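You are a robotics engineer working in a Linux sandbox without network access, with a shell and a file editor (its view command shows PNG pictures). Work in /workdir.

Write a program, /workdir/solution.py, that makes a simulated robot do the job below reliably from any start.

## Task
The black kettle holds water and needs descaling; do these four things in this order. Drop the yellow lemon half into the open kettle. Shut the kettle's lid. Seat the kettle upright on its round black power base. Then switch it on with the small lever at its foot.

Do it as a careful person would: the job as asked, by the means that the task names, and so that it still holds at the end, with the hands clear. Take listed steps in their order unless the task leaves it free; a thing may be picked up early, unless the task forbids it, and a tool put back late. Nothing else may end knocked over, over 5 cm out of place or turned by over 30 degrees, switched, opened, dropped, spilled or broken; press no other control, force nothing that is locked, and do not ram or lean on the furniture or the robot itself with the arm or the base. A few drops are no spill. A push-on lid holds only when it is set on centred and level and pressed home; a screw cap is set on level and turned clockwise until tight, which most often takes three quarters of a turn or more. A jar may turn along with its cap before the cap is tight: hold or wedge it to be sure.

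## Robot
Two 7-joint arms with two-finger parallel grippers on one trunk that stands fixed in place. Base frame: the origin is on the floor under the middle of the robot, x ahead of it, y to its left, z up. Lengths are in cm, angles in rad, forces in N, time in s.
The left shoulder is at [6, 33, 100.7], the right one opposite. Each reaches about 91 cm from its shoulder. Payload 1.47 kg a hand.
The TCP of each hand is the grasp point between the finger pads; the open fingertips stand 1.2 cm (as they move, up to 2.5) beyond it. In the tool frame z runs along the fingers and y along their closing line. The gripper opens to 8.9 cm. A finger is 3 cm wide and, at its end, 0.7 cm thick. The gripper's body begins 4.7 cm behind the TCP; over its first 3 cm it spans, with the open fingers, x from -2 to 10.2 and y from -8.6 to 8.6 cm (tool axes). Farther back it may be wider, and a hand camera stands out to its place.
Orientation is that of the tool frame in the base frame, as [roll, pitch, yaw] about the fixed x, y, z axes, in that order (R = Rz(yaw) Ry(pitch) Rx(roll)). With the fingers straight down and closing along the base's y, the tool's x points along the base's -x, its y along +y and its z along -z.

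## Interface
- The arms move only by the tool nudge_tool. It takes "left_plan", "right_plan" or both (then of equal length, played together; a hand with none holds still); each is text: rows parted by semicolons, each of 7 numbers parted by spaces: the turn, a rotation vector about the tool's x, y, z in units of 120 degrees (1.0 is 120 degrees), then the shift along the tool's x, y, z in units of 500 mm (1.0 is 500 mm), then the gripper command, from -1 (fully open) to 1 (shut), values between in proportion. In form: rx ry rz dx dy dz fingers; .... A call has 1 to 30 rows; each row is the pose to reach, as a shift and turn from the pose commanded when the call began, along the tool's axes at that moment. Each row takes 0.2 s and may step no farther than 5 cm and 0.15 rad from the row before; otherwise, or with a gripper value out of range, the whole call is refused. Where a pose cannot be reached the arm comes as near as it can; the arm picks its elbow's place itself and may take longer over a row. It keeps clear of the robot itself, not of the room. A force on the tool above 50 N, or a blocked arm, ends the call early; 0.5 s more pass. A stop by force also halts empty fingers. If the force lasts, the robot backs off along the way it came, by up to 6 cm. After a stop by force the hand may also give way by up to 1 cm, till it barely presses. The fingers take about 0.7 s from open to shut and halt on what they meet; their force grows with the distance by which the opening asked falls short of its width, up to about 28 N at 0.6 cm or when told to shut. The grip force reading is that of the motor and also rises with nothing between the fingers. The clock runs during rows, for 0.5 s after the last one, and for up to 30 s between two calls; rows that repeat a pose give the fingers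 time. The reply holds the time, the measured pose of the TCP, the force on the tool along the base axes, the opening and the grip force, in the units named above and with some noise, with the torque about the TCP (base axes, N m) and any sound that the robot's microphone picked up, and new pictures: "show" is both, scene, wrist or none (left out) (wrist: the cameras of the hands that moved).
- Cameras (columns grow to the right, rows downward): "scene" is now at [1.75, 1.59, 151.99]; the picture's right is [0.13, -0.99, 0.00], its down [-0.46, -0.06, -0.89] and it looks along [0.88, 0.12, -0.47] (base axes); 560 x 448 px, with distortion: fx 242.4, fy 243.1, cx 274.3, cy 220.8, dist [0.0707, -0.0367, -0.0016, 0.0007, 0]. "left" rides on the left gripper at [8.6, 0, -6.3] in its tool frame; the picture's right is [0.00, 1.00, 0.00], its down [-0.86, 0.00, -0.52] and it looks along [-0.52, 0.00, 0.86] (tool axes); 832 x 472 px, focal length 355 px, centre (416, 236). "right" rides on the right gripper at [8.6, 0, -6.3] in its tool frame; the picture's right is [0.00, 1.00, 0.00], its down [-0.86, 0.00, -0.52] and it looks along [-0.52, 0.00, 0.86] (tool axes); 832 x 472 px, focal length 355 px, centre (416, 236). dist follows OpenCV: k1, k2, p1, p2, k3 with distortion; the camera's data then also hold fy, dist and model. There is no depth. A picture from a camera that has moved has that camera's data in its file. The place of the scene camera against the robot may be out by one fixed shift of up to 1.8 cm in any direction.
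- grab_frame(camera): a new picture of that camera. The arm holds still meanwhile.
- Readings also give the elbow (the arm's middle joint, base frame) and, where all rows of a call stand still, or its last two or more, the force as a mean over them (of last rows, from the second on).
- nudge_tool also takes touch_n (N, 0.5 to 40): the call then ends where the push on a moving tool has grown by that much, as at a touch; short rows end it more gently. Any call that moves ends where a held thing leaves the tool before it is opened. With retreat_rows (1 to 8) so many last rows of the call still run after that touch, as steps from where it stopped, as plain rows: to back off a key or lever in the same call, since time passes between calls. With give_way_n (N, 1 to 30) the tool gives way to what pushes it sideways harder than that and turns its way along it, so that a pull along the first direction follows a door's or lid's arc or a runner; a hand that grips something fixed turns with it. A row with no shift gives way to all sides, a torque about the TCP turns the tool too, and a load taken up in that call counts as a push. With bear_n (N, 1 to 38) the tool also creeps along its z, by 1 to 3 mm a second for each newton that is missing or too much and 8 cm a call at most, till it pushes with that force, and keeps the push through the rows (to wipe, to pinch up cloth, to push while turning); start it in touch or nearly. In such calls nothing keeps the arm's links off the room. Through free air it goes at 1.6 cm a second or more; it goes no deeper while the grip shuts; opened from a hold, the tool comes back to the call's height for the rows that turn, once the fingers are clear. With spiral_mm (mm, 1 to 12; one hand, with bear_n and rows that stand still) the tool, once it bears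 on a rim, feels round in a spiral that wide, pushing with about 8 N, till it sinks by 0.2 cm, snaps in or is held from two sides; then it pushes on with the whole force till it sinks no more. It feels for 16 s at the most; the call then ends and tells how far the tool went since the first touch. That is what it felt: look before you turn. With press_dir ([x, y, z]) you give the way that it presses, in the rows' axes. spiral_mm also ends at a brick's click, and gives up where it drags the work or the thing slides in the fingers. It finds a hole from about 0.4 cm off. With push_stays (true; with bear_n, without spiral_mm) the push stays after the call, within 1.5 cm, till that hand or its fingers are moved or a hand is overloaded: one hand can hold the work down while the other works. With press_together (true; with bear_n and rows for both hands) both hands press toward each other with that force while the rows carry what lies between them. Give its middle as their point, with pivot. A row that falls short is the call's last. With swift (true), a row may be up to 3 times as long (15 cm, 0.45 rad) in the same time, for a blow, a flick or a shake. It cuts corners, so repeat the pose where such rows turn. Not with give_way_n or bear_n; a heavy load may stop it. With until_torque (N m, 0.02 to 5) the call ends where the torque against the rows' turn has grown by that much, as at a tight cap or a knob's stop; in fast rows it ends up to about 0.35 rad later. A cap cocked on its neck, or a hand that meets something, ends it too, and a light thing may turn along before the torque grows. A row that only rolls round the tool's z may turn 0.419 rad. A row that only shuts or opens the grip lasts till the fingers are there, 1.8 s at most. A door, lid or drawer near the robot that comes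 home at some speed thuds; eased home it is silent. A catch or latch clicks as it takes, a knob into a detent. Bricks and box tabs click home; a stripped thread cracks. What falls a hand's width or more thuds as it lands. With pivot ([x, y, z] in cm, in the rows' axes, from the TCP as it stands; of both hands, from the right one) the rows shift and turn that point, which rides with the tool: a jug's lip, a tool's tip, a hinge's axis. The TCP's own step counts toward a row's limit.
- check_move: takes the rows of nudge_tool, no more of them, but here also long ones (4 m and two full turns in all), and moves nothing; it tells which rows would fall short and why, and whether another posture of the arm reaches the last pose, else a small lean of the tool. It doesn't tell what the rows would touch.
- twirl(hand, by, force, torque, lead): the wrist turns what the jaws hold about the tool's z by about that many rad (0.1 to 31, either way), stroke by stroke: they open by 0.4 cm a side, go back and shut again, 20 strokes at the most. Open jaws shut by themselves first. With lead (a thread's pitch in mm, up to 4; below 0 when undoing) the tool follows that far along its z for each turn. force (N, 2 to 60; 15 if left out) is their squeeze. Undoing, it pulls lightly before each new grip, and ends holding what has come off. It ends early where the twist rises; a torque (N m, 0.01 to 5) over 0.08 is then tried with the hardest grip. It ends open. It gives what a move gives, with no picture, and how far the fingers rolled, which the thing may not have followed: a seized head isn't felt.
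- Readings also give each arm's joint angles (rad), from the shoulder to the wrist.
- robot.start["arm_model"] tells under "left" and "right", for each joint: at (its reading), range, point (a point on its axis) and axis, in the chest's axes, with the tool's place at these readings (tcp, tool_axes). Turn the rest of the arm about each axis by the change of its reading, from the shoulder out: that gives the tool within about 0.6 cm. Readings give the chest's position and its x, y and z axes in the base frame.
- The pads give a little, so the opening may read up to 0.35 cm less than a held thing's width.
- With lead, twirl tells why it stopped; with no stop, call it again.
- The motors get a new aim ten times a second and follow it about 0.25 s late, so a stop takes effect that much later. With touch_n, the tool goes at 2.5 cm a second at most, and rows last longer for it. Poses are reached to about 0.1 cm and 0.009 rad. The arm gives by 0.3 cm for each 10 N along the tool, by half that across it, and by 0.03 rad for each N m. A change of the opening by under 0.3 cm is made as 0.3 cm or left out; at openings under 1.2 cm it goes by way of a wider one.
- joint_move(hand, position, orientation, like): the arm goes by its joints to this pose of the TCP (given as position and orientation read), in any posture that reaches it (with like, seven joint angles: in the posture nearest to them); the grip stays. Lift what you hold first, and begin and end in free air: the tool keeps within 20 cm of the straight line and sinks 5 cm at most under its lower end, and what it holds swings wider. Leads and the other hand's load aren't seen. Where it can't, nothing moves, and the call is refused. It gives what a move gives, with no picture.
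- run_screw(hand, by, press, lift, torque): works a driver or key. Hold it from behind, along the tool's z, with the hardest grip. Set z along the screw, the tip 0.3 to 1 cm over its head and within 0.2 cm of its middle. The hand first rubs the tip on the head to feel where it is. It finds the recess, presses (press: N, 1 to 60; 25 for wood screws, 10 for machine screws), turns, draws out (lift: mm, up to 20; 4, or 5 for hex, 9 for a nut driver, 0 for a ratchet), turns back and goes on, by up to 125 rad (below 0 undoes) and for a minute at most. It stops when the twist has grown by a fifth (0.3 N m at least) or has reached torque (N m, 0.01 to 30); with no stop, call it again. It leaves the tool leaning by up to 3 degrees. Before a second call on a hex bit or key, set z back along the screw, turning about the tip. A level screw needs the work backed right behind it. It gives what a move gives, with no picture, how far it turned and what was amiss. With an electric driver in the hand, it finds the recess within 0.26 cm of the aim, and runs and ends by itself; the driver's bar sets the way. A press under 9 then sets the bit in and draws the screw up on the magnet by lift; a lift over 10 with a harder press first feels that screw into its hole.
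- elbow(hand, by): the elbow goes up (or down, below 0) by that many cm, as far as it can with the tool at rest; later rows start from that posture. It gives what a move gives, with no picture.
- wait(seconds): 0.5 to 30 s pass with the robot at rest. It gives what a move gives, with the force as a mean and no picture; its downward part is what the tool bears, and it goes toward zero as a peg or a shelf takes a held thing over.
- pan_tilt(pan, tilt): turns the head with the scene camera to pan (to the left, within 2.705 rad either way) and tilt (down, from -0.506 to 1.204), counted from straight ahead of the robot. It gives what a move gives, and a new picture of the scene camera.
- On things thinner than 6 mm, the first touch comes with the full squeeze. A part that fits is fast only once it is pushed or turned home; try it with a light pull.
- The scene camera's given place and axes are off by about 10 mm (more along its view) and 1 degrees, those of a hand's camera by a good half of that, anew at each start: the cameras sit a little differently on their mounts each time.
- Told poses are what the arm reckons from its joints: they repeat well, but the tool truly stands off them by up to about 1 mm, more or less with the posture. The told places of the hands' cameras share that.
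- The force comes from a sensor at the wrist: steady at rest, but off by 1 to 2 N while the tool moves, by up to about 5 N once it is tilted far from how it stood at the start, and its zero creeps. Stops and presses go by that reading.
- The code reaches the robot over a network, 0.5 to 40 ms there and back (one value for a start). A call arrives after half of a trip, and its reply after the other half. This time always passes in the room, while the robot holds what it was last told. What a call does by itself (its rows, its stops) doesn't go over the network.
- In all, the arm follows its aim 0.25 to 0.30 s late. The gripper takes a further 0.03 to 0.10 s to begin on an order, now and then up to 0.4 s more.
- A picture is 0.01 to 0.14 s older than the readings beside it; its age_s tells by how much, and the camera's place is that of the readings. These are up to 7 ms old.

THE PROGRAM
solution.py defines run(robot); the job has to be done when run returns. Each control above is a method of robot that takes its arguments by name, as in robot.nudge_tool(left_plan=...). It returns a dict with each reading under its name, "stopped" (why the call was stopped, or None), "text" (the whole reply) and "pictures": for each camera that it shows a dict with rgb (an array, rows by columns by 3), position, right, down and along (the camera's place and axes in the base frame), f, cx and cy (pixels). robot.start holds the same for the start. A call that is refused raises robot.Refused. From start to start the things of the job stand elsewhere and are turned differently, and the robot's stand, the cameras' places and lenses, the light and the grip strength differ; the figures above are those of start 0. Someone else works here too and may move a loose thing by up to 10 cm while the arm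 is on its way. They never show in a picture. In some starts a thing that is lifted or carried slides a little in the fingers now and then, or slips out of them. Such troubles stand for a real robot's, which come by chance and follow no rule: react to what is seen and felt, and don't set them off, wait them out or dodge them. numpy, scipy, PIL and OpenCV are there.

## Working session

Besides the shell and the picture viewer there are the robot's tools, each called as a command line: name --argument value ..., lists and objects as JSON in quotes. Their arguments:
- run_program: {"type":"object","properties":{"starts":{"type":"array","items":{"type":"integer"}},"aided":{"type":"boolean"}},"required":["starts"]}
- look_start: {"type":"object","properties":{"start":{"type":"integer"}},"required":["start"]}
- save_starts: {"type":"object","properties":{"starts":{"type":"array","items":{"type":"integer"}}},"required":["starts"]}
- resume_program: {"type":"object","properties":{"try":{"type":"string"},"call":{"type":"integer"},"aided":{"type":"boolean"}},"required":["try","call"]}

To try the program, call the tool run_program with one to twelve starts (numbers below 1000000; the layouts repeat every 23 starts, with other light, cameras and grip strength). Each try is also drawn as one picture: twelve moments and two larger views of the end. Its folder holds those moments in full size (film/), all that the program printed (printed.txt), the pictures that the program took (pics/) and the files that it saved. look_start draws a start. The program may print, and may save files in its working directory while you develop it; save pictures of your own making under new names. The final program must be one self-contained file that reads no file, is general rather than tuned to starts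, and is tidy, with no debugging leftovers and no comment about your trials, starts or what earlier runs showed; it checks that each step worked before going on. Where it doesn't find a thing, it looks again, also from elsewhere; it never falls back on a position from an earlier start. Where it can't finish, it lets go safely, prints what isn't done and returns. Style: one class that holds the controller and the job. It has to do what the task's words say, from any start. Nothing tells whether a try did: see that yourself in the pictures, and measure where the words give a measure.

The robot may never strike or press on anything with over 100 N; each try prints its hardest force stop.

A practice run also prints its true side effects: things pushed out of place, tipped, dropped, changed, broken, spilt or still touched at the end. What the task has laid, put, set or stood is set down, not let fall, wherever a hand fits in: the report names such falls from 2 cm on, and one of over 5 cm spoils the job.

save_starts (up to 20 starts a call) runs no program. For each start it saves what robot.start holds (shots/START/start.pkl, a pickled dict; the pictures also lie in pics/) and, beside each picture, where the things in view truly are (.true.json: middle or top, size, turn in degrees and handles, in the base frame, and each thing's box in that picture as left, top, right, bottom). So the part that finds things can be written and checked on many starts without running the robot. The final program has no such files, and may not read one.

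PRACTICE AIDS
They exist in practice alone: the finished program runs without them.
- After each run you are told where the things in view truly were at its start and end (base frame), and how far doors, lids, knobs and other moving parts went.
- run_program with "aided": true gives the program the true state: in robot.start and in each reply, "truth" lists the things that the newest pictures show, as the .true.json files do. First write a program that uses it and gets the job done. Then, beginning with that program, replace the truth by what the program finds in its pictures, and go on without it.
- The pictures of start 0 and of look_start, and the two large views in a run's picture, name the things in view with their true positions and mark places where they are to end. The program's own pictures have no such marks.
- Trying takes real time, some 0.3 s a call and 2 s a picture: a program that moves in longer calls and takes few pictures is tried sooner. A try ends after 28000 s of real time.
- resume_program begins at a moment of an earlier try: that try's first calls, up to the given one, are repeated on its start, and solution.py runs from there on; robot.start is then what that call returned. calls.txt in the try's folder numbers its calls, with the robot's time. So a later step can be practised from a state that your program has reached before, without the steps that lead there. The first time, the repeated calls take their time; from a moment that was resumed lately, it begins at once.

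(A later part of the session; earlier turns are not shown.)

```bash
cd /workdir; ls; ls src dev; wc -l src/*; cat dev/mk.sh
```

```text
dev
pics
runs
shots
solution.py
src
src_v1
src_v2
src_v3
start0
dev:
armfit.py
base.py
crops.py
debug.py
dims.pkl
e1.py
e10.py
e2.py
e3.py
e4.py
e5.py
e6.py
e7.py
e8.py
e9.py
ed.py
faults.py
faults2.py
faults3.py
fitdims.py
kin0.py
lib.py
mk.sh
mkres.py
mont.py
park.py
q1.py
q10.py
q11.py
q12.py
q13.py
q14.py
q15.py
q16.py
q17.py
q18.py
q19.py
q19b.py
q2.py
q20.py
q21.py
q22.py
q23.py
q3.py
q4.py
q5.py
q6.py
q7.py
q8.py
q9.py
rect.py
regress.py
replay.py
scenes.pkl
scenes.py
shape.py
summ.py
t1.py
t_arm.py
t_first.py
t_plan.py
t_see.py
x_cord.py
x_drop.py
x_frame.py
x_give.py
x_plough.py
x_rim.py
x_slip.py
x_slip2.py
x_sw.py
x_touch.py
x_wedge.py

src:
a_head.py
b_arm.py
c_things.py
d_see.py
dd_routes.py
e0_job_core.py
e_job_see.py
f_job_plan.py
g_job_steps.py
  104 src/a_head.py
  139 src/b_arm.py
   66 src/c_things.py
  170 src/d_see.py
  186 src/dd_routes.py
  131 src/e0_job_core.py
  267 src/e_job_see.py
  138 src/f_job_plan.py
  295 src/g_job_steps.py
 1496 total
#!/bin/sh
# usage: mk.sh [extra files]; builds solution.py from src (plus development extras)
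cd /workdir && cat src/a_head.py src/b_arm.py src/c_things.py src/d_see.py src/dd_routes.py src/e0_job_core.py src/e_job_see.py src/f_job_plan.py src/g_job_steps.py "$@" > solution.py && python3 -c "exec(open('solution.py').read())" && wc -l solution.py
```

```bash
cd /workdir; cat src/a_head.py src/b_arm.py src/c_things.py
```

```text
"""Descale a kettle: lemon in, lid shut, kettle on its base, lever down.

Lengths are in cm and angles in rad. The pose of a thing is (x, y, z, yaw, tilt about x, tilt
about y). A kettle's own x axis runs from the middle of its foot toward its handle. The counter's
own frame lies at its front right corner, x toward the wall and y toward the sink.
"""
import math
from collections import namedtuple
from contextlib import suppress
from functools import partial
from itertools import cycle, product

import cv2
import numpy as np
from scipy import ndimage
from scipy.linalg import block_diag
from scipy.spatial.transform import Rotation

HANDS = ("left", "right")
OTHER = {"left": "right", "right": "left"}
UP = np.array([0.0, 0.0, 1.0])


def unit(v):
    v = np.asarray(v, float)
    return v / (np.linalg.norm(v, axis=-1, keepdims=True) + 1e-12)


def wrap(angle):
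    return (angle + np.pi) % (2 * np.pi) - np.pi


def bearing(v):
    return np.arctan2(v[..., 1], v[..., 0])


def _turn(angle, i, j):
    angle = np.asarray(angle, float)
    m = np.zeros(angle.shape + (3, 3))
    m[..., i, i] = m[..., j, j] = np.cos(angle)
    m[..., j, i] = np.sin(angle)
    m[..., i, j] = -m[..., j, i]
    m[..., 3 - i - j, 3 - i - j] = 1.0
    return m


def rot_y(angle):
    return _turn(angle, 2, 0)


def rot_z(angle):
    return _turn(angle, 0, 1)


def rot(vector):
    return Rotation.from_rotvec(vector).as_matrix()


def rotvec(matrix):
    return Rotation.from_matrix(matrix).as_rotvec()


def axes_of(pose):
    return rot([pose[4], pose[5], 0.0]) @ rot_z(pose[3])


def frames_of(scene):
    return {name: (pose[:3], axes_of(pose)) for name, pose in scene.items()}


def placed(pose, points):
    """Points of a thing's own frame, in the base frame."""
    return np.asarray(points, float) @ axes_of(pose).T + pose[:3]


def pose_of(origin, axes):
    """The pose of a thing that stands about upright."""
    tilt = np.cross(UP, axes[:, 2])
    tilt *= math.acos(min(axes[2, 2], 1.0)) / (np.linalg.norm(tilt) + 1e-12)
    return np.r_[origin, bearing((rot(-tilt) @ axes)[:, 0]), tilt[:2]]


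def aim(azimuth, pitch, roll=0.0):
    """Tool axes with the fingers along the azimuth, pitched down; camera on top at roll 0."""
    level = np.array([[0.0, 0.0, 1.0], [0.0, -1.0, 0.0], [1.0, 0.0, 0.0]])
    return rot_z(azimuth) @ rot_y(pitch) @ level @ rot_z(roll)


def lathe(profile, centre=(0.0, 0.0), count=48):
    """Points of a body of revolution, from (radius, height) pairs."""
    a = np.linspace(0, 2 * np.pi, count, endpoint=False)
    return np.vstack([np.c_[centre[0] + r * np.cos(a), centre[1] + r * np.sin(a), np.full(count, z)]
                      for r, z in profile])


def ball(centre, radii):
    profile = [(math.cos(a), math.sin(a)) for a in np.linspace(-1.4, 1.4, 9)]
    return lathe(profile, count=16) * radii + centre


def box(xs, ys, zs):
    return np.array([(x, y, z) for x in xs for y in ys for z in zs], float)


# The arms: two mirrored chains of joints that turn about z, y, z, y, z, y, z.
SHOULDER = {"left": np.array([6.0, 33.0, 100.7]), "right": np.array([6.0, -33.0, 100.7])}
SIGNS = {"left": np.array([-1.0, 1, -1, 1, -1, 1, -1]), "right": np.ones(7)}
UPPER_ARM = np.array([5.25, 0.0, 29.3])
FOREARM = np.array([-7.75, 0.0, 34.25])
WRIST_TO_TCP = np.array([-7.6, 0.0, 24.68])
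FLANGE = np.diag([-1.0, -1.0, 1.0])
LOWEST = np.array([-3.054, -2.024, -3.054, -0.052, -3.054, -1.658, -3.054])
HIGHEST = np.array([3.054, 2.059, 3.054, 3.159, 3.054, 3.106, 3.054])
ELBOW_STRAIGHT = 0.4
REST = np.array([-0.51, -0.58, -0.21, 2.24, 1.39, 1.53, -1.66])
RAISED = np.array([-0.02, -0.45, 0.14, 1.73, 0.58, 0.95, -0.58])
WIDE = np.array([-0.49, -0.6, 0.01, 2.03, 0.71, 1.01, -1.01])
# Places to look from: the posture of both arms and the pan of the head.
VANTAGES = ((REST, 0.1), (RAISED, 0.0), (WIDE, 0.3), (REST, -0.1))
OPEN = 8.9

# Balls that fill the right arm: the joint that carries each, its place from that joint, its radius.
ARM_BALLS = np.array([
    (2, -5, 0, -8, 5.8), (2, 0, 0, 0, 5.8),
    (3, 0, -8.5, 0, 5.8), (3, -4, -8.5, 6, 5.5), (3, -7.75, -8, 12, 5.8), (3, -7.75, 0, 12.5, 5.6),
    (4, 0, 0, -15, 5), (4, 0, -4, -9, 5), (4, 0, -6.5, -4, 4.5), (4, 0, -6, 0, 4.8),
    (5, 0, 0.5, 0, 5.2), (5, -6.5, 0, -0.5, 5), (5, -7.6, 0, 5.5, 4.5)])


def chain(hand, joints):
    """Origin and axes of each of the seven joints; the last pair is the tool's pose."""
    joints = np.asarray(joints) * SIGNS[hand]
    axes = [rot_z(joints[..., 0])]
    for k in range(1, 7):
        axes.append(axes[-1] @ (rot_y if k % 2 else rot_z)(joints[..., k]))
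    axes[6] = axes[6] @ FLANGE
    elbow = SHOULDER[hand] + axes[2] @ UPPER_ARM
    wrist = elbow + axes[3] @ FOREARM
    shoulder = np.broadcast_to(SHOULDER[hand], elbow.shape)
    origins = [shoulder, shoulder, elbow, elbow, wrist, wrist, wrist + axes[5] @ WRIST_TO_TCP]
    return np.stack(origins, -2), np.stack(axes, -3)


def postures(hand, point, axes):
    """Joint angles that reach a tool pose, for a sweep of the last joint."""
    last = np.linspace(-2.95, 2.95, 61)
    sixth = axes @ FLANGE @ rot_z(-last)
    wrist = point - sixth @ WRIST_TO_TCP - SHOULDER[hand]
    upper, fore = np.linalg.norm(UPPER_ARM), np.linalg.norm(FOREARM)
    bend = ((wrist ** 2).sum(1) - upper ** 2 - fore ** 2) / (2 * upper * fore)
    elbow = np.arccos(np.clip(bend, -1, 1)) + ELBOW_STRAIGHT
    fourth, line = rot_y(elbow), unit(wrist)
    own_line = unit(UPPER_ARM + fourth @ FOREARM)
    own_hinge = np.broadcast_to([0.0, 1.0, 0.0], line.shape)
    own = np.stack([own_line, own_hinge, np.cross(own_line, own_hinge)], 1)
    # The arm swivels about the shoulder-wrist line until the fifth and sixth axes are square.
    along = (sixth[:, :, 1] * line).sum(1)
    across = sixth[:, :, 1] - along[:, None] * line
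    fifth = (own @ fourth[:, :, 2:])[..., 0]
    swivel = -fifth[:, 0] * along / (fifth[:, 2] * np.linalg.norm(across, axis=1) + 1e-9)
    possible = (np.abs(bend) < 1) & (np.abs(swivel) < 1)
    found = []
    for angle in np.arccos(np.clip(swivel, -1, 1)) * [[1], [-1]]:
        normal = (np.cos(angle)[:, None] * unit(across)
                  + np.sin(angle)[:, None] * np.cross(line, unit(across)))
        third = np.stack([line, np.cross(normal, line), normal], 2) @ own
        rest = (third @ fourth).transpose(0, 2, 1) @ sixth
        for s in (1, -1):
            found.append(np.c_[
                np.arctan2(s * third[:, 1, 2], s * third[:, 0, 2]),
                s * np.arccos(np.clip(third[:, 2, 2], -1, 1)),
                np.arctan2(s * third[:, 2, 1], -s * third[:, 2, 0]), elbow,
                np.arctan2(-rest[:, 0, 1], rest[:, 1, 1]),
                np.arctan2(-rest[:, 2, 0], rest[:, 2, 2]), last][possible])
    found = np.vstack(found) * SIGNS[hand]
    return found[((found > LOWEST) & (found < HIGHEST)).all(1)]


def track(hand, joints, point, axes):
    """The least joint motion that takes the tool to a near pose, and by how much it misses."""
    for _ in range(3):
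        origins, frames = chain(hand, joints)
        hinges = np.stack([frames[:, k, :, 1 if k % 2 else 2] for k in range(7)], 1)
        hinges = hinges * SIGNS[hand][:, None]
        slope = np.concatenate([np.cross(hinges, origins[:, 6:] - origins) / 30, hinges], 2)
        miss = np.c_[(point - origins[:, 6]) / 30, np.cross(frames[:, 6], axes, axis=1).sum(2) / 2]
        square = slope.transpose(0, 2, 1) @ slope + 1e-4 * np.eye(6)
        joints = joints + (slope @ np.linalg.solve(square, miss[..., None]))[..., 0]
    return joints, 30 * np.linalg.norm(miss, axis=1)


def stretch(hand, points, axes):
    """How near to its shoulder the wrist can be with the tool at this pose."""
    offset = points - WRIST_TO_TCP[2] * axes[..., 2] - SHOULDER[hand]
    along = (offset * axes[..., 2]).sum(-1)
    across = np.linalg.norm(offset - along[..., None] * axes[..., 2], axis=-1)
    return np.hypot(along, across + WRIST_TO_TCP[0])


def fingertip(gap):
    """How far the fingertips stand beyond the TCP."""
    return 2.5 - 1.3 * (gap / OPEN) ** 2.5


def sized(centres, radii):
    return np.concatenate([centres, np.broadcast_to(radii, centres[..., :1].shape)], -1)


def hand_balls(points, axes, gap):
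    """Balls (x, y, z, radius) that fill the hand; the first ten are its fingers."""
    gap = np.asarray(gap, float)
    tip, half = fingertip(gap), gap / 2
    rows = [(x, side * (half + out), tip - back, radius) for side in (1, -1)
            for x, out, back, radius in ((0.8, 0.35, 0.7, 0.75), (-0.8, 0.35, 0.7, 0.75),
                                         (0, 0.5, 2.6, 1.5), (0, 1.3, 5.2, 1.7), (0, 2.6, 8, 1.7))]
    rows += [(0, side * y, z, radius) for side in (1, -1)
             for y, z, radius in ((2.6, -7.8, 3.0), (2.2, -11.5, 3.7))]
    rows += [(0, 0, -15.5, 4.5), (9.1, 0, -8, 2.4), (5.5, 0, -10.5, 1.6)]
    local = np.stack([np.stack(np.broadcast_arrays(*row, gap)[:4], -1) for row in rows], -2)
    return sized(points[..., None, :] + local[..., :3] @ np.swapaxes(axes, -1, -2), local[..., 3:])


def arm_balls(hand, joints, gap):
    """Balls that fill an arm and then its hand."""
    origins, axes = chain(hand, joints)
    joint = ARM_BALLS[:, 0].astype(int)
    local = ARM_BALLS[:, 1:4] * [1, SIGNS[hand][0], 1]
    centres = origins[..., joint, :] + (axes[..., joint, :, :] @ local[..., None])[..., 0]
    return np.concatenate([sized(centres, ARM_BALLS[:, 4:]),
                           hand_balls(origins[..., 6, :], axes[..., 6, :, :], gap)], -2)


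def clear_of(balls, posts):
    """Each ball's distance to the nearest upright cylinder (x, y, radius, bottom, top)."""
    x, y, z, radius = np.moveaxis(balls, -1, 0).astype(np.float32)
    least = np.full(x.shape, 99.0, np.float32)
    for px, py, width, bottom, top in np.asarray(posts, np.float32):
        side = np.sqrt((x - px) ** 2 + (y - py) ** 2) - width
        over = np.maximum(z - top, bottom - z)
        least = np.minimum(least, np.sqrt(np.maximum(side, 0) ** 2 + np.maximum(over, 0) ** 2))
    return least - radius


# The things, each as convex parts in its own frame.
COUNTER_TOP = 91.0
ON_COUNTER = np.array([0, 0, COUNTER_TOP, 0, 0, 0])
COUNTER_DEPTH = 62.0
SINK_BEGINS = 76.0
HINGE = np.array([6.25, 0.0, 19.9])
LID_OPEN = math.radians(82)
HANDLE_LINE = [(6.5, 17.9), (9.9, 17.9), (11.5, 17.25), (12.17, 15.65), (12.6, 6.9), (11.95, 5.3),
               (10.35, 4.35), (7.5, 3.6)]
LEVER_ANGLE = math.radians(-60)
LEVER = rot_z(LEVER_ANGLE) @ [11.3, 0.0, 2.6]
SEAT_HEIGHT = 1.65
KETTLE_WEIGHT = 14.0
# Nearer than this to the middle of its base, a kettle stands at least partly on it.
ON_BASE = 16.5


def kettle_parts(lid_angle):
    joints = [ball((x, 0, z), 1.06) for x, z in HANDLE_LINE]
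    lid = lathe([(5.6, -0.6), (5.8, 0.05), (4.05, 0.65)], centre=(-6.15, 0))
    lid[:, 0] = np.maximum(lid[:, 0], -10.0)
    knob = ball((-7.4, 0, 2.2), (1.2, 1.2, 0.6))
    return [lathe([(7.6, 0), (7.85, 0.6), (7.75, 2), (6.95, 10), (5.85, 19.3)]),
            np.vstack([box([-7.9], [-0.5, 0.5], [19.5]), box([-5.5], [-2.5, 2.5], [19.3]),
                       [-6.5, 0, 16.7]]),
            box([9.7, 12.55], [-1.23, 1.23], [2.1, 2.35]) @ rot_z(LEVER_ANGLE).T,
            *(np.vstack(pair) for pair in zip(joints, joints[1:])),
            *(part @ rot_y(lid_angle).T + HINGE for part in (lid, knob))]


KETTLE_PARTS = {"open": kettle_parts(LID_OPEN), "shut": kettle_parts(0.0)}
PARTS = {"base": [lathe([(8.85, 0), (8.95, 1.2), (8.87, 2.3)])],
         "lemon": [lathe([(2.65, 0), (2.7, 1.2), (2.27, 2.4), (1.5, 3.4), (0.3, 4.35)], count=24)],
         "counter": [box([0, COUNTER_DEPTH], [0, 100], [0])]}
COLOUR = {"kettle": "black", "base": "black", "counter": "black", "lemon": "yellow",
          "sponge": "green", "bottle": "red"}
# Radius at the foot, radius at the top and height of each thing's bulk.
BULK = {"kettle": (7.8, 5.9, 19.3), "base": (8.9, 8.9, 2.3), "lemon": (2.8, 2.0, 3.4),
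        "sponge": (4.2, 4.2, 3.2), "bottle": (2.8, 2.6, 18.0)}

# How much of a thing's outline has to lie on edges for it to count as seen, or as plainly seen.
SEEN = {"kettle": 0.6, "base": 0.55, "lemon": 0.35, "counter": 0.3}
PLAIN = 0.68
# How much each thing's outline counts for placing the cameras.
TELLING = {"kettle": 0.5, "base": 0.1, "lemon": 0.5, "counter": 0.1}

# What to keep clear of, as upright cylinders (x, y, radius, bottom, top) in the owner's frame.
FITTINGS = {"sponge": (11.8, 63, 6, 0, 3.5), "glass": (37, 60, 4, 0, 15.5),
            "bottle": (50, 60, 5, 0, 26), "plug": (61, 19.8, 2.7, 11, 19.5),
            "tap": (47, 100, 14, 0, 38), "wall": (COUNTER_DEPTH + 3000, 30, 3000, -91, 200)}
KETTLE_POSTS = [(0, 0, 7.8, 0, 5), (0, 0, 7.3, 0, 11), (0, 0, 6.7, 0, 15), (0, 0, 6.1, 0, 19.6),
                (-6.3, 0, 1.7, 17, 19.6), (7.8, 0, 1.2, 2.5, 19), (10, 0, 1.2, 3, 19),
                (12.4, 0, 1.2, 4.5, 18), (LEVER[0], LEVER[1], 1.6, 1, 2.6)]
LID_POSTS = {"shut": [(0, 0, 5.8, 19, 20.6), (-1.2, 0, 1.3, 19, 22.8)],
             "open": [(5.2, y, 1.0, 19.6, 29.8) for y in np.linspace(-5, 5, 8)]
             + [(7.0, 0, 1.1, 26.2, 28.8)]}
POSTS = {"counter": list(FITTINGS.values()), "base": [(0, 0, 9.0, 0, 2.3)],
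         "lemon": [(0, 0, 2.8, 0, 4.3)]}
UNSEEN = (1032, 0, 1000, 0, COUNTER_TOP + 30)
TRUNK = [(-3, 0, 13, 0, 160), (6, 33, 8, 0, 110), (6, -33, 8, 0, 110)]
# Balls (x, y, z, radius) that fill a kettle that is carried.
KETTLE_BALLS = np.vstack([np.c_[lathe([(6.9, 1.0)], count=12), np.ones(12)],
                          [(0, 0, 8, 6.5), (0, 0, 15, 5.8), (12.3, 0, 7, 1.4), (12.3, 0, 16, 1.4),
                           (LEVER[0], LEVER[1], 2.6, 1.5), (5.5, 0, 25, 3)]])
```

```bash
cd /workdir; cat src/d_see.py src/dd_routes.py
```

```text
# The cameras sit a little off their told poses; these offsets are estimated along with the things.
CAMERAS = ("scene", "left", "right")
MOUNT_PLAY = np.r_[[0.8, 0.8, 1.5] + [0.011] * 3, ([0.4, 0.4, 0.9] + [0.007] * 3) * 2]
MOUNT_TRUST = np.diag(MOUNT_PLAY ** -2)
# How far a pose may stray from its guess in a fit.
STANDING = np.diag([4, 4, 0.03, 0.3, 0.001, 0.001])
ADRIFT = np.diag([4, 4, 2, 0.3, 0.1, 0.1])
TUMBLED = np.diag([4, 4, 0.3, 0.001, 0.4, 0.4])
# The outline of an open finger's tip as its own camera sees it, in the tool's frame.
FINGERTIP = np.array([(1.46, 5.17, -0.3), (1.46, 5.17, 1.16), (1.46, 4.6, 1.16),
                      (1.2, 4.43, 1.16), (-1.46, 4.43, 1.16), (-1.46, 4.43, -1.8)])
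Fit = namedtuple("Fit", "pose support trust pull")


def prepared(picture):
    """A picture with one channel for each colour; a thing is higher in its own than around it."""
    red, green, blue = cv2.split(cv2.GaussianBlur(picture["rgb"].astype(np.float32), (0, 0), 0.9))
    total = red + green + blue + 45
    view = dict(picture, axes=np.c_[picture["right"], picture["down"], picture["along"]])
    view["black"] = -np.log(total)
    yellow = np.minimum(red, green) - blue - np.abs(red - green) / 2
    view["yellow"] = 3 * np.maximum(yellow, 0) / total
    view["pale yellow"] = 0.7 * np.tanh(view["yellow"] / 0.3)
    view["green"] = 5 * np.maximum(green - np.maximum(red, blue), 0) / total
    view["red"] = 2 * np.maximum(red - 1.3 * np.maximum(green, blue), 0) / total
    return view


def project(view, mount, points):
    """Pixels of base-frame points, for a camera that is off its told pose by mount."""
    seen = ((points - view["position"]) @ view["axes"] - mount[:3]) @ rot(mount[3:])
    depth = np.maximum(seen[..., 2], 1.0)
    x, y = seen[..., 0] / depth, seen[..., 1] / depth
    if "dist" in view:
        k1, k2, p1, p2, k3 = view["dist"][:5]
        r = np.minimum(x * x + y * y, 2.2)
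        radial = 1 + r * (k1 + r * (k2 + r * k3))
        x, y = (x * radial + 2 * p1 * x * y + p2 * (r + 2 * x * x),
                y * radial + 2 * p2 * x * y + p1 * (r + 2 * y * y))
    return np.stack([view["cx"] + view["f"] * x, view["cy"] + view.get("fy", view["f"]) * y], -1)


def sample(image, pixels, outside=0.0):
    return ndimage.map_coordinates(image, [pixels[..., 1], pixels[..., 0]], order=1, cval=outside)


def paint(mask, pixels, value=1.0):
    hull = cv2.convexHull(np.round(np.clip(pixels, -5000, 5000)).astype(np.int32))
    cv2.fillConvexPoly(mask, hull, value)


def pixels_per_cm(view, point):
    return view["f"] / max((point - view["position"]) @ view["axes"][:, 2], 5.0)


def outline(view, mount, pose, parts, hidden):
    """Visible points on the outline of convex parts, in their own frame, with outward normals."""
    covered = hidden.copy()
    spacing = np.clip(0.6 * pixels_per_cm(view, pose[:3]), 3.0, 5.0)
    points, pixels, normals = [], [], []
    for part in parts:
        flat = np.clip(project(view, mount, placed(pose, part)), -5000, 5000)
        paint(covered, flat)
        ring = cv2.convexHull(flat.astype(np.float32), returnPoints=False)[:, 0]
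        ring = np.r_[ring, ring[0]]
        sides = np.diff(flat[ring], axis=0)
        ends = np.cumsum(np.linalg.norm(sides, axis=1) + 1e-9)
        places = np.arange(0, ends[-1], spacing)
        side = np.searchsorted(ends, places)
        share = ((ends[side] - places) / (np.linalg.norm(sides[side], axis=1) + 1e-9))[:, None]
        points.append(part[ring[side]] * share + part[ring[side + 1]] * (1 - share))
        pixels.append(flat[ring[side]] * share + flat[ring[side + 1]] * (1 - share))
        normals.append(unit(sides[side, ::-1] * [1, -1]))
    points, pixels, normals = np.vstack(points), np.vstack(pixels), np.vstack(normals)
    visible = (sample(covered, pixels + 2.5 * normals, 1.0) + sample(hidden, pixels, 1.0)) == 0
    return points[visible], normals[visible]


def edge(image, pixels, normals):
    """How steeply the image falls along the normals, where it does not change across them."""
    across = normals[..., ::-1] * [1, -1]
    fall = sample(image, pixels - normals) - sample(image, pixels + normals)
    skew = sample(image, pixels - across) - sample(image, pixels + across)
    fall = fall * fall ** 2 / (fall ** 2 + 4 * skew ** 2 + 1e-9)
    return np.maximum(fall, -0.5 * fall)


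def sureness(fall):
    return fall ** 2 / (fall ** 2 + 0.07 ** 2)


def nearest_edges(image, pixels, normals, reach):
    """Offset along each normal to its best edge within reach (pixels), and how sure that is."""
    steps = np.linspace(-reach, reach, int(4 * reach) + 1)
    fall = edge(image, pixels[:, None] + steps[:, None] * normals[:, None], normals[:, None])
    middle = fall[:, 1:-1]
    peaks = (middle >= fall[:, :-2]) & (middle >= fall[:, 2:])
    score = peaks * np.sqrt(middle) * np.exp(-(steps[1:-1] / reach) ** 2)
    best = score.argmax(1) + 1
    before, peak, after = (fall[np.arange(len(best)), best + k] for k in (-1, 0, 1))
    nudge = np.clip((after - before) / (4 * peak - 2 * before - 2 * after + 1e-9), -0.5, 0.5)
    return steps[best] + nudge * (steps[1] - steps[0]), sureness(peak) * (score.max(1) > 0)


def best_shift(image, pixels, normals, reach):
    """The shift in the picture, within reach (pixels), that lays most of an outline on edges."""
    thin = slice(None, None, 1 + len(pixels) // 90)
    steps = np.linspace(-reach, reach, 2 * min(int(reach / 1.4) + 1, 18) + 1)
    shifts = np.stack(np.meshgrid(steps, steps), -1).reshape(-1, 1, 2)
    score = sureness(edge(image, pixels[thin] + shifts, normals[thin])).mean(1)
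    score *= 1 - 0.15 * (shifts[:, 0] ** 2).sum(1) / reach ** 2
    return shifts[score.argmax(), 0], score.max()


def camera_offset(view, point, axes):
    """How sure a hand's camera is of its open fingertips, and the shift of it that suits them."""
    corners = np.stack([FINGERTIP, FINGERTIP[::-1] * [1, -1, 1]])
    counts = np.array([[7, 4, 0, 10, 8], [8, 10, 0, 4, 7]])
    own = np.vstack([np.linspace(a, b, 2 * count + 1)[1::2] for finger, row in zip(corners, counts)
                     for a, b, count in zip(finger, finger[1:], row)])
    sides = np.repeat(np.diff(corners, axis=1).reshape(-1, 3), counts.ravel(), 0)
    found = []
    for depth in np.linspace(-2.2, 2.2, 23):
        pixels, beside = (project(view, np.r_[0, 0, depth, 0, 0, 0], point + each @ axes.T)
                          for each in (own, own + 0.01 * sides))
        normals = unit(beside - pixels)[:, ::-1] * [-1, 1]
        shift, score = best_shift(view["black"], pixels, normals, 38)
        distance = (point - view["position"]) @ view["axes"][:, 2] - depth
        found.append((score, *-shift * distance / view["f"], depth))
    return max(found)[0], np.array(max(found)[1:])


def pinched(lever):
    """How far a held thing may stray: it swings about the fingers, and slides mainly downward."""
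    swings = np.eye(3)[[2, 0, 1]]
    play = np.diag([0.25, 0.25, 0.8, 0.05, 0.05, 0.05])
    play[:3, 3:] = 0.05 * np.cross(swings, lever).T
    return play


def on_rind(place, heading):
    """The pose of a lemon half that has rolled over and lies with its cut face aslant."""
    along, across, _ = rot_z(heading).T
    return np.r_[place[:3] - along + 3.3 * UP, 0, 2.34 * across[:2]]


def propped(place, base):
    """The pose of a kettle that has come down on the rim of its base, or leans on it."""
    away = unit(place[:3] - base[:3])
    lean = 0.2 * (np.linalg.norm(place[:2] - base[:2]) > 11)
    return np.r_[place[:3] + 2 * UP - 10 * lean * away, 0, lean * np.cross(UP, away)[:2]]


def leeway(pose):
    if np.hypot(*pose[4:]) > 1:
        return TUMBLED
    return ADRIFT if pose[2] > COUNTER_TOP + 0.5 else STANDING


def differ(name, pose, other):
    """Whether two poses of a thing are farther apart than pictures err."""
    turned = name == "kettle" and abs(wrap(pose[3] - other[3])) > 0.15
    return turned or np.linalg.norm(pose[:2] - other[:2]) > 2.5


def slopes(function, values, step=1e-3):
    here = function(values)
    return np.stack([(function(values + d) - here) / step for d in step * np.eye(len(values))], -1)


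# A route is a row of tool poses for one piece of the job: a gate that is clear of everything, an
# entry close to the thing, the pose in touch with it, and what follows. Its free choices come from
# draws between 0 and 1, so that many variants can be built and rated at once.
Stop = namedtuple("Stop", "point axes gap touch", defaults=[False])
Route = namedtuple("Route", "thing stops cost path", defaults=[None])
Plan = namedtuple("Plan", "cost hand builder draw joints")
Hold = namedtuple("Hold", "hand offset axes")
CHOICES = 8
FORBIDDEN = 100.0
LEMON_WIDTH = 5.3
LEMON_GRIP = 3.7
LEMON_FREE = 7.5
# The spot of the pads, in the tool's frame, that takes the lemon: 0.75 inside their lowest corner.
LEMON_SPOT = np.array([-0.75, 0.0, 1.4])
CARRY_HEIGHT = 4.2
PLOUGH_HEIGHT = 2.55
SLIDE_HEIGHT = 1.1
YAWS = np.linspace(-np.pi, np.pi, 24, endpoint=False)


def spread(draws, *ranges):
    return [low + (high - low) * draws[:, k] for k, (low, high) in enumerate(ranges)]


def vectors(x, y, z):
    return np.stack(np.broadcast_arrays(x, y, z), -1)


def shortfall(value, least, plenty):
    """A cost that is 0 with plenty and 1 at the least, and forbids anything less."""
    share = np.maximum(plenty - value, 0) / (plenty - least)
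    return np.where(share > 1, FORBIDDEN + 3 * share, share ** 2)


def inside_counter(scene, points):
    """How far points lie inside the edges of the free counter top."""
    x, y, _ = np.moveaxis((points - scene["counter"][:3]) @ axes_of(scene["counter"]), -1, 0)
    return np.minimum(np.minimum(x, y), SINK_BEGINS - y)


def take_route(scene, hand, draws):
    """Takes the lemon as low as the counter allows, where its sides are upright, and raises it."""
    lemon = np.r_[placed(scene["lemon"], 0.6 * UP)[:2], COUNTER_TOP]
    swing, pitch, rise, back = spread(draws, (-1.7, 1.7), (0.2, 1.5), (8, 20), (0, 16))
    azimuth = bearing(lemon - SHOULDER[hand]) + swing
    axes = aim(azimuth, pitch)
    ahead = rot_z(azimuth)[..., 0]
    height = 0.15 + 0.75 * (np.cos(pitch) + np.sin(pitch))
    grasp = lemon + height[:, None] * UP - axes @ LEMON_SPOT
    raised = grasp + rise[:, None] * UP - back[:, None] * ahead
    stops = [Stop(grasp - 13 * axes[..., 2] + 6 * UP, axes, OPEN),
             Stop(grasp - 7 * axes[..., 2], axes, OPEN), Stop(grasp, axes, OPEN, True),
             Stop(grasp + 2 * UP, axes, LEMON_WIDTH, True), Stop(raised, axes, LEMON_WIDTH)]
    off_counter = np.maximum(12 - inside_counter(scene, raised), 0)
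    on_cut_face = (axes[..., 1] @ axes_of(scene["lemon"])[:, 2]) ** 2
    return Route("lemon", stops, (pitch - 0.9) ** 2 + 0.1 * off_counter + 8 * on_cut_face)


def drop_route(scene, hand, draws):
    """Holds the lemon over the kettle's mouth, as low as the open lid lets it."""
    kettle = scene["kettle"]
    swing, pitch, back, extra = spread(draws, (-2.0, 2.0), (0.1, 1.5), (0, 8), (-4, 10))
    extra = np.maximum(extra, 0)
    axes = aim(bearing(kettle[:3] - SHOULDER[hand]) + swing, pitch)
    lowest = placed(kettle, [-0.8, 0, 21.8]) - axes @ LEMON_SPOT
    stops = [Stop(lowest + 14 * UP - back[:, None] * axes[..., 2], axes, LEMON_WIDTH),
             Stop(lowest + (6 + 0.6 * extra[:, None]) * UP, axes, LEMON_FREE),
             Stop(lowest + extra[:, None] * UP, axes, LEMON_FREE)]
    return Route("kettle", stops, (pitch - 0.85) ** 2 + 0.5 * extra)


def lid_route(scene, hand, draws):
    """Tips the lid over with the shut fingers, from behind."""
    kettle = scene["kettle"]
    swing, pitch, side = spread(draws, (-1.8, 1.8), (0.15, 1.4), (-3.8, 3.8))
    axes = aim(bearing(kettle[:3] - SHOULDER[hand]) + swing, pitch)
    behind, ahead = (placed(kettle, vectors(x, side, 27.6)) - 1.8 * axes[..., 2] for x in (11, 2))
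    stops = [Stop(behind - 5 * axes[..., 2] + 8 * UP, axes, 0.0), Stop(behind, axes, 0.0),
             Stop(ahead, axes, 0.0, True), Stop(ahead + 8 * UP, axes, 0.0)]
    # The fingers should point at the lid's back or along it, not reach over its edge.
    over = np.maximum(axes[..., 2] @ axes_of(kettle)[:, 0], 0)
    return Route("kettle", stops, 0.1 * side ** 2 + 4 * over ** 2)


def lever_route(scene, hand, draws):
    """Presses the lever with the lowest corner of the shut fingers."""
    kettle = scene["kettle"]
    swing, pitch = spread(draws, (-1.7, 1.7), (0.35, 1.3))
    lever = placed(kettle, LEVER)
    axes = aim(bearing(lever - SHOULDER[hand]) + swing, pitch)
    touch = lever - 2.5 * axes[..., 2] + 1.4 * axes[..., 0]
    outward = rot_z(kettle[3] + LEVER_ANGLE)[:, 0]
    stops = [Stop(touch - 9 * axes[..., 2] + 5 * UP + 3 * outward, axes, 0.0),
             Stop(touch + 2.5 * UP, axes, 0.0), Stop(touch - 0.6 * UP, axes, 0.0, True)]
    return Route("kettle", stops, (pitch - 0.7) ** 2)


def handle_hold(side, share, _):
    """The handle lies aslant between the fingers, which jams it against the kettle's weight."""
    axes = aim(side * np.pi / 2, 0.05 + 0.35 * share, side * 0.6)
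    return [12.45, 0, 12] + 0.6 * axes[..., 2], axes, 7.4


def rim_hold(side, share, place):
    """The rim of the open kettle is pinched, to slide it over the counter."""
    angle = np.sign(place) * (1.1 + np.abs(place))
    axes = aim(angle + side * np.pi / 2, 0.7 + 0.85 * share)
    return rot_z(angle) @ [5.75, 0, 18.6], axes, 3.5


def kettle_route(scene, draws, hold, waypoints, cost):
    """Lifts the kettle, takes it through waypoints (place, height, turn), lets go and backs out."""
    kettle = scene["kettle"]
    side, share, place = spread(draws, (-1, 1), (0, 1), (-1, 1))
    point, axes, gap = hold(np.where(side < 0, -1, 1), share, place)

    def stop(origin, frame, back=0):
        held, tool = origin + (frame @ point[..., None])[..., 0], frame @ axes
        return Stop(held - back * tool[..., 2], tool, gap, not back)

    each = np.zeros(len(draws))
    path = [(vectors(at[..., 0], at[..., 1], COUNTER_TOP + height + each), kettle[3] + turn + each)
            for at, height, turn in [(kettle, waypoints[0][1], 0), *waypoints]]
    goal, now, then = path[-1][0], axes_of(kettle), rot_z(path[-1][1])
    stops = [stop(kettle[:3] + 7 * UP, now, 12), stop(kettle[:3], now, 7), stop(kettle[:3], now),
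             *(stop(origin, rot_z(yaw)) for origin, yaw in path),
             stop(goal, then, 7), stop(goal + 7 * UP, then, 12)]
    return Route("kettle", stops, cost, path)


def seat_route(lever_costs, heading, scene, hand, draws):
    """Carries the kettle onto its base, turned so that the lever can be reached.

    Given a heading, it comes in that way just over the rim, to plough the cord out of the dish.
    """
    kettle, base = scene["kettle"], scene["base"]
    turn, swing = spread(draws[:, 3:], (-2.6, 2.6), (-0.6, 0.6))
    cost = np.interp(kettle[3] + turn, YAWS, lever_costs, period=2 * np.pi) + 0.2 * np.abs(turn)
    if heading is None:
        share = max(1 - 18 / np.linalg.norm(base[:2] - kettle[:2]), 0)
        waypoints = [(kettle + share * (base - kettle), CARRY_HEIGHT, share * turn),
                     (base, CARRY_HEIGHT, turn)]
    else:
        entry = base[:3] - 13 * rot_z(heading + swing)[..., 0]
        waypoints = [(entry, CARRY_HEIGHT, turn), (entry, PLOUGH_HEIGHT, turn),
                     ((entry + base[:3]) / 2, PLOUGH_HEIGHT, turn), (base, PLOUGH_HEIGHT, turn)]
        cost = cost + 3 * swing ** 2
    return kettle_route(scene, draws, handle_hold, waypoints + [(base, SEAT_HEIGHT, turn)], cost)


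def shift_route(hold, scene, hand, draws):
    """Moves the kettle on the counter to where both hands reach it and its handle is handy."""
    kettle = scene["kettle"]
    turn, x, y = spread(draws[:, 3:], (-2.6, 2.6), (-22, 10), (-20, 20))
    goal = vectors(kettle[0] + x, kettle[1] + y, COUNTER_TOP)
    cost = (awkwardness(scene, goal, kettle[3] + turn) + 0.04 * np.hypot(x, y)
            + 3 * (hold is rim_hold) + 2 * shortfall(inside_counter(scene, goal), 7.5, 10)
            + 2 * shortfall(np.linalg.norm(goal - scene["base"][:3], axis=1), 19, 23))
    height = kettle[2] - COUNTER_TOP + SLIDE_HEIGHT
    return kettle_route(scene, draws, hold, [(goal, height, turn), (goal, 0.0, turn)], cost)


def awkwardness(scene, place, yaw):
    """How badly a kettle stands for the hand that is nearest to the base."""
    base = scene["base"][:3]
    carrier, other = sorted(SHOULDER.values(), key=lambda at: np.linalg.norm(base - at))
    near, far = (np.linalg.norm(place - at, axis=-1) for at in (carrier, other))
    return (5 * np.abs(wrap(yaw - bearing(carrier - place) - 1.0))
            + 0.3 * np.maximum(np.abs(near - 62) - 6, 0) + 0.3 * np.maximum(far - 76, 0))


def steps_of(stops):
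    """Tool poses, gaps and touch marks in small steps along stops, and the step of each stop."""
    steps, marks = [stops[0]], [0]
    for a, b in zip(stops, stops[1:]):
        turn = rotvec(np.swapaxes(a.axes, 1, 2) @ b.axes)
        length = np.linalg.norm(b.point - a.point, axis=1) / 5 + np.linalg.norm(turn, axis=1) / 0.3
        count = int(np.clip(length.max(), 1, 14)) + 1
        for share in np.arange(1, count + 1) / count:
            steps.append(Stop(a.point + share * (b.point - a.point), a.axes @ rot(share * turn),
                              b.gap, b.touch or a.touch and share < 1))
        marks.append(len(steps) - 1)
    points, axes, gaps, touch = zip(*steps)
    return np.stack(points, 1), np.stack(axes, 1), np.array(gaps), np.array(touch), marks
```

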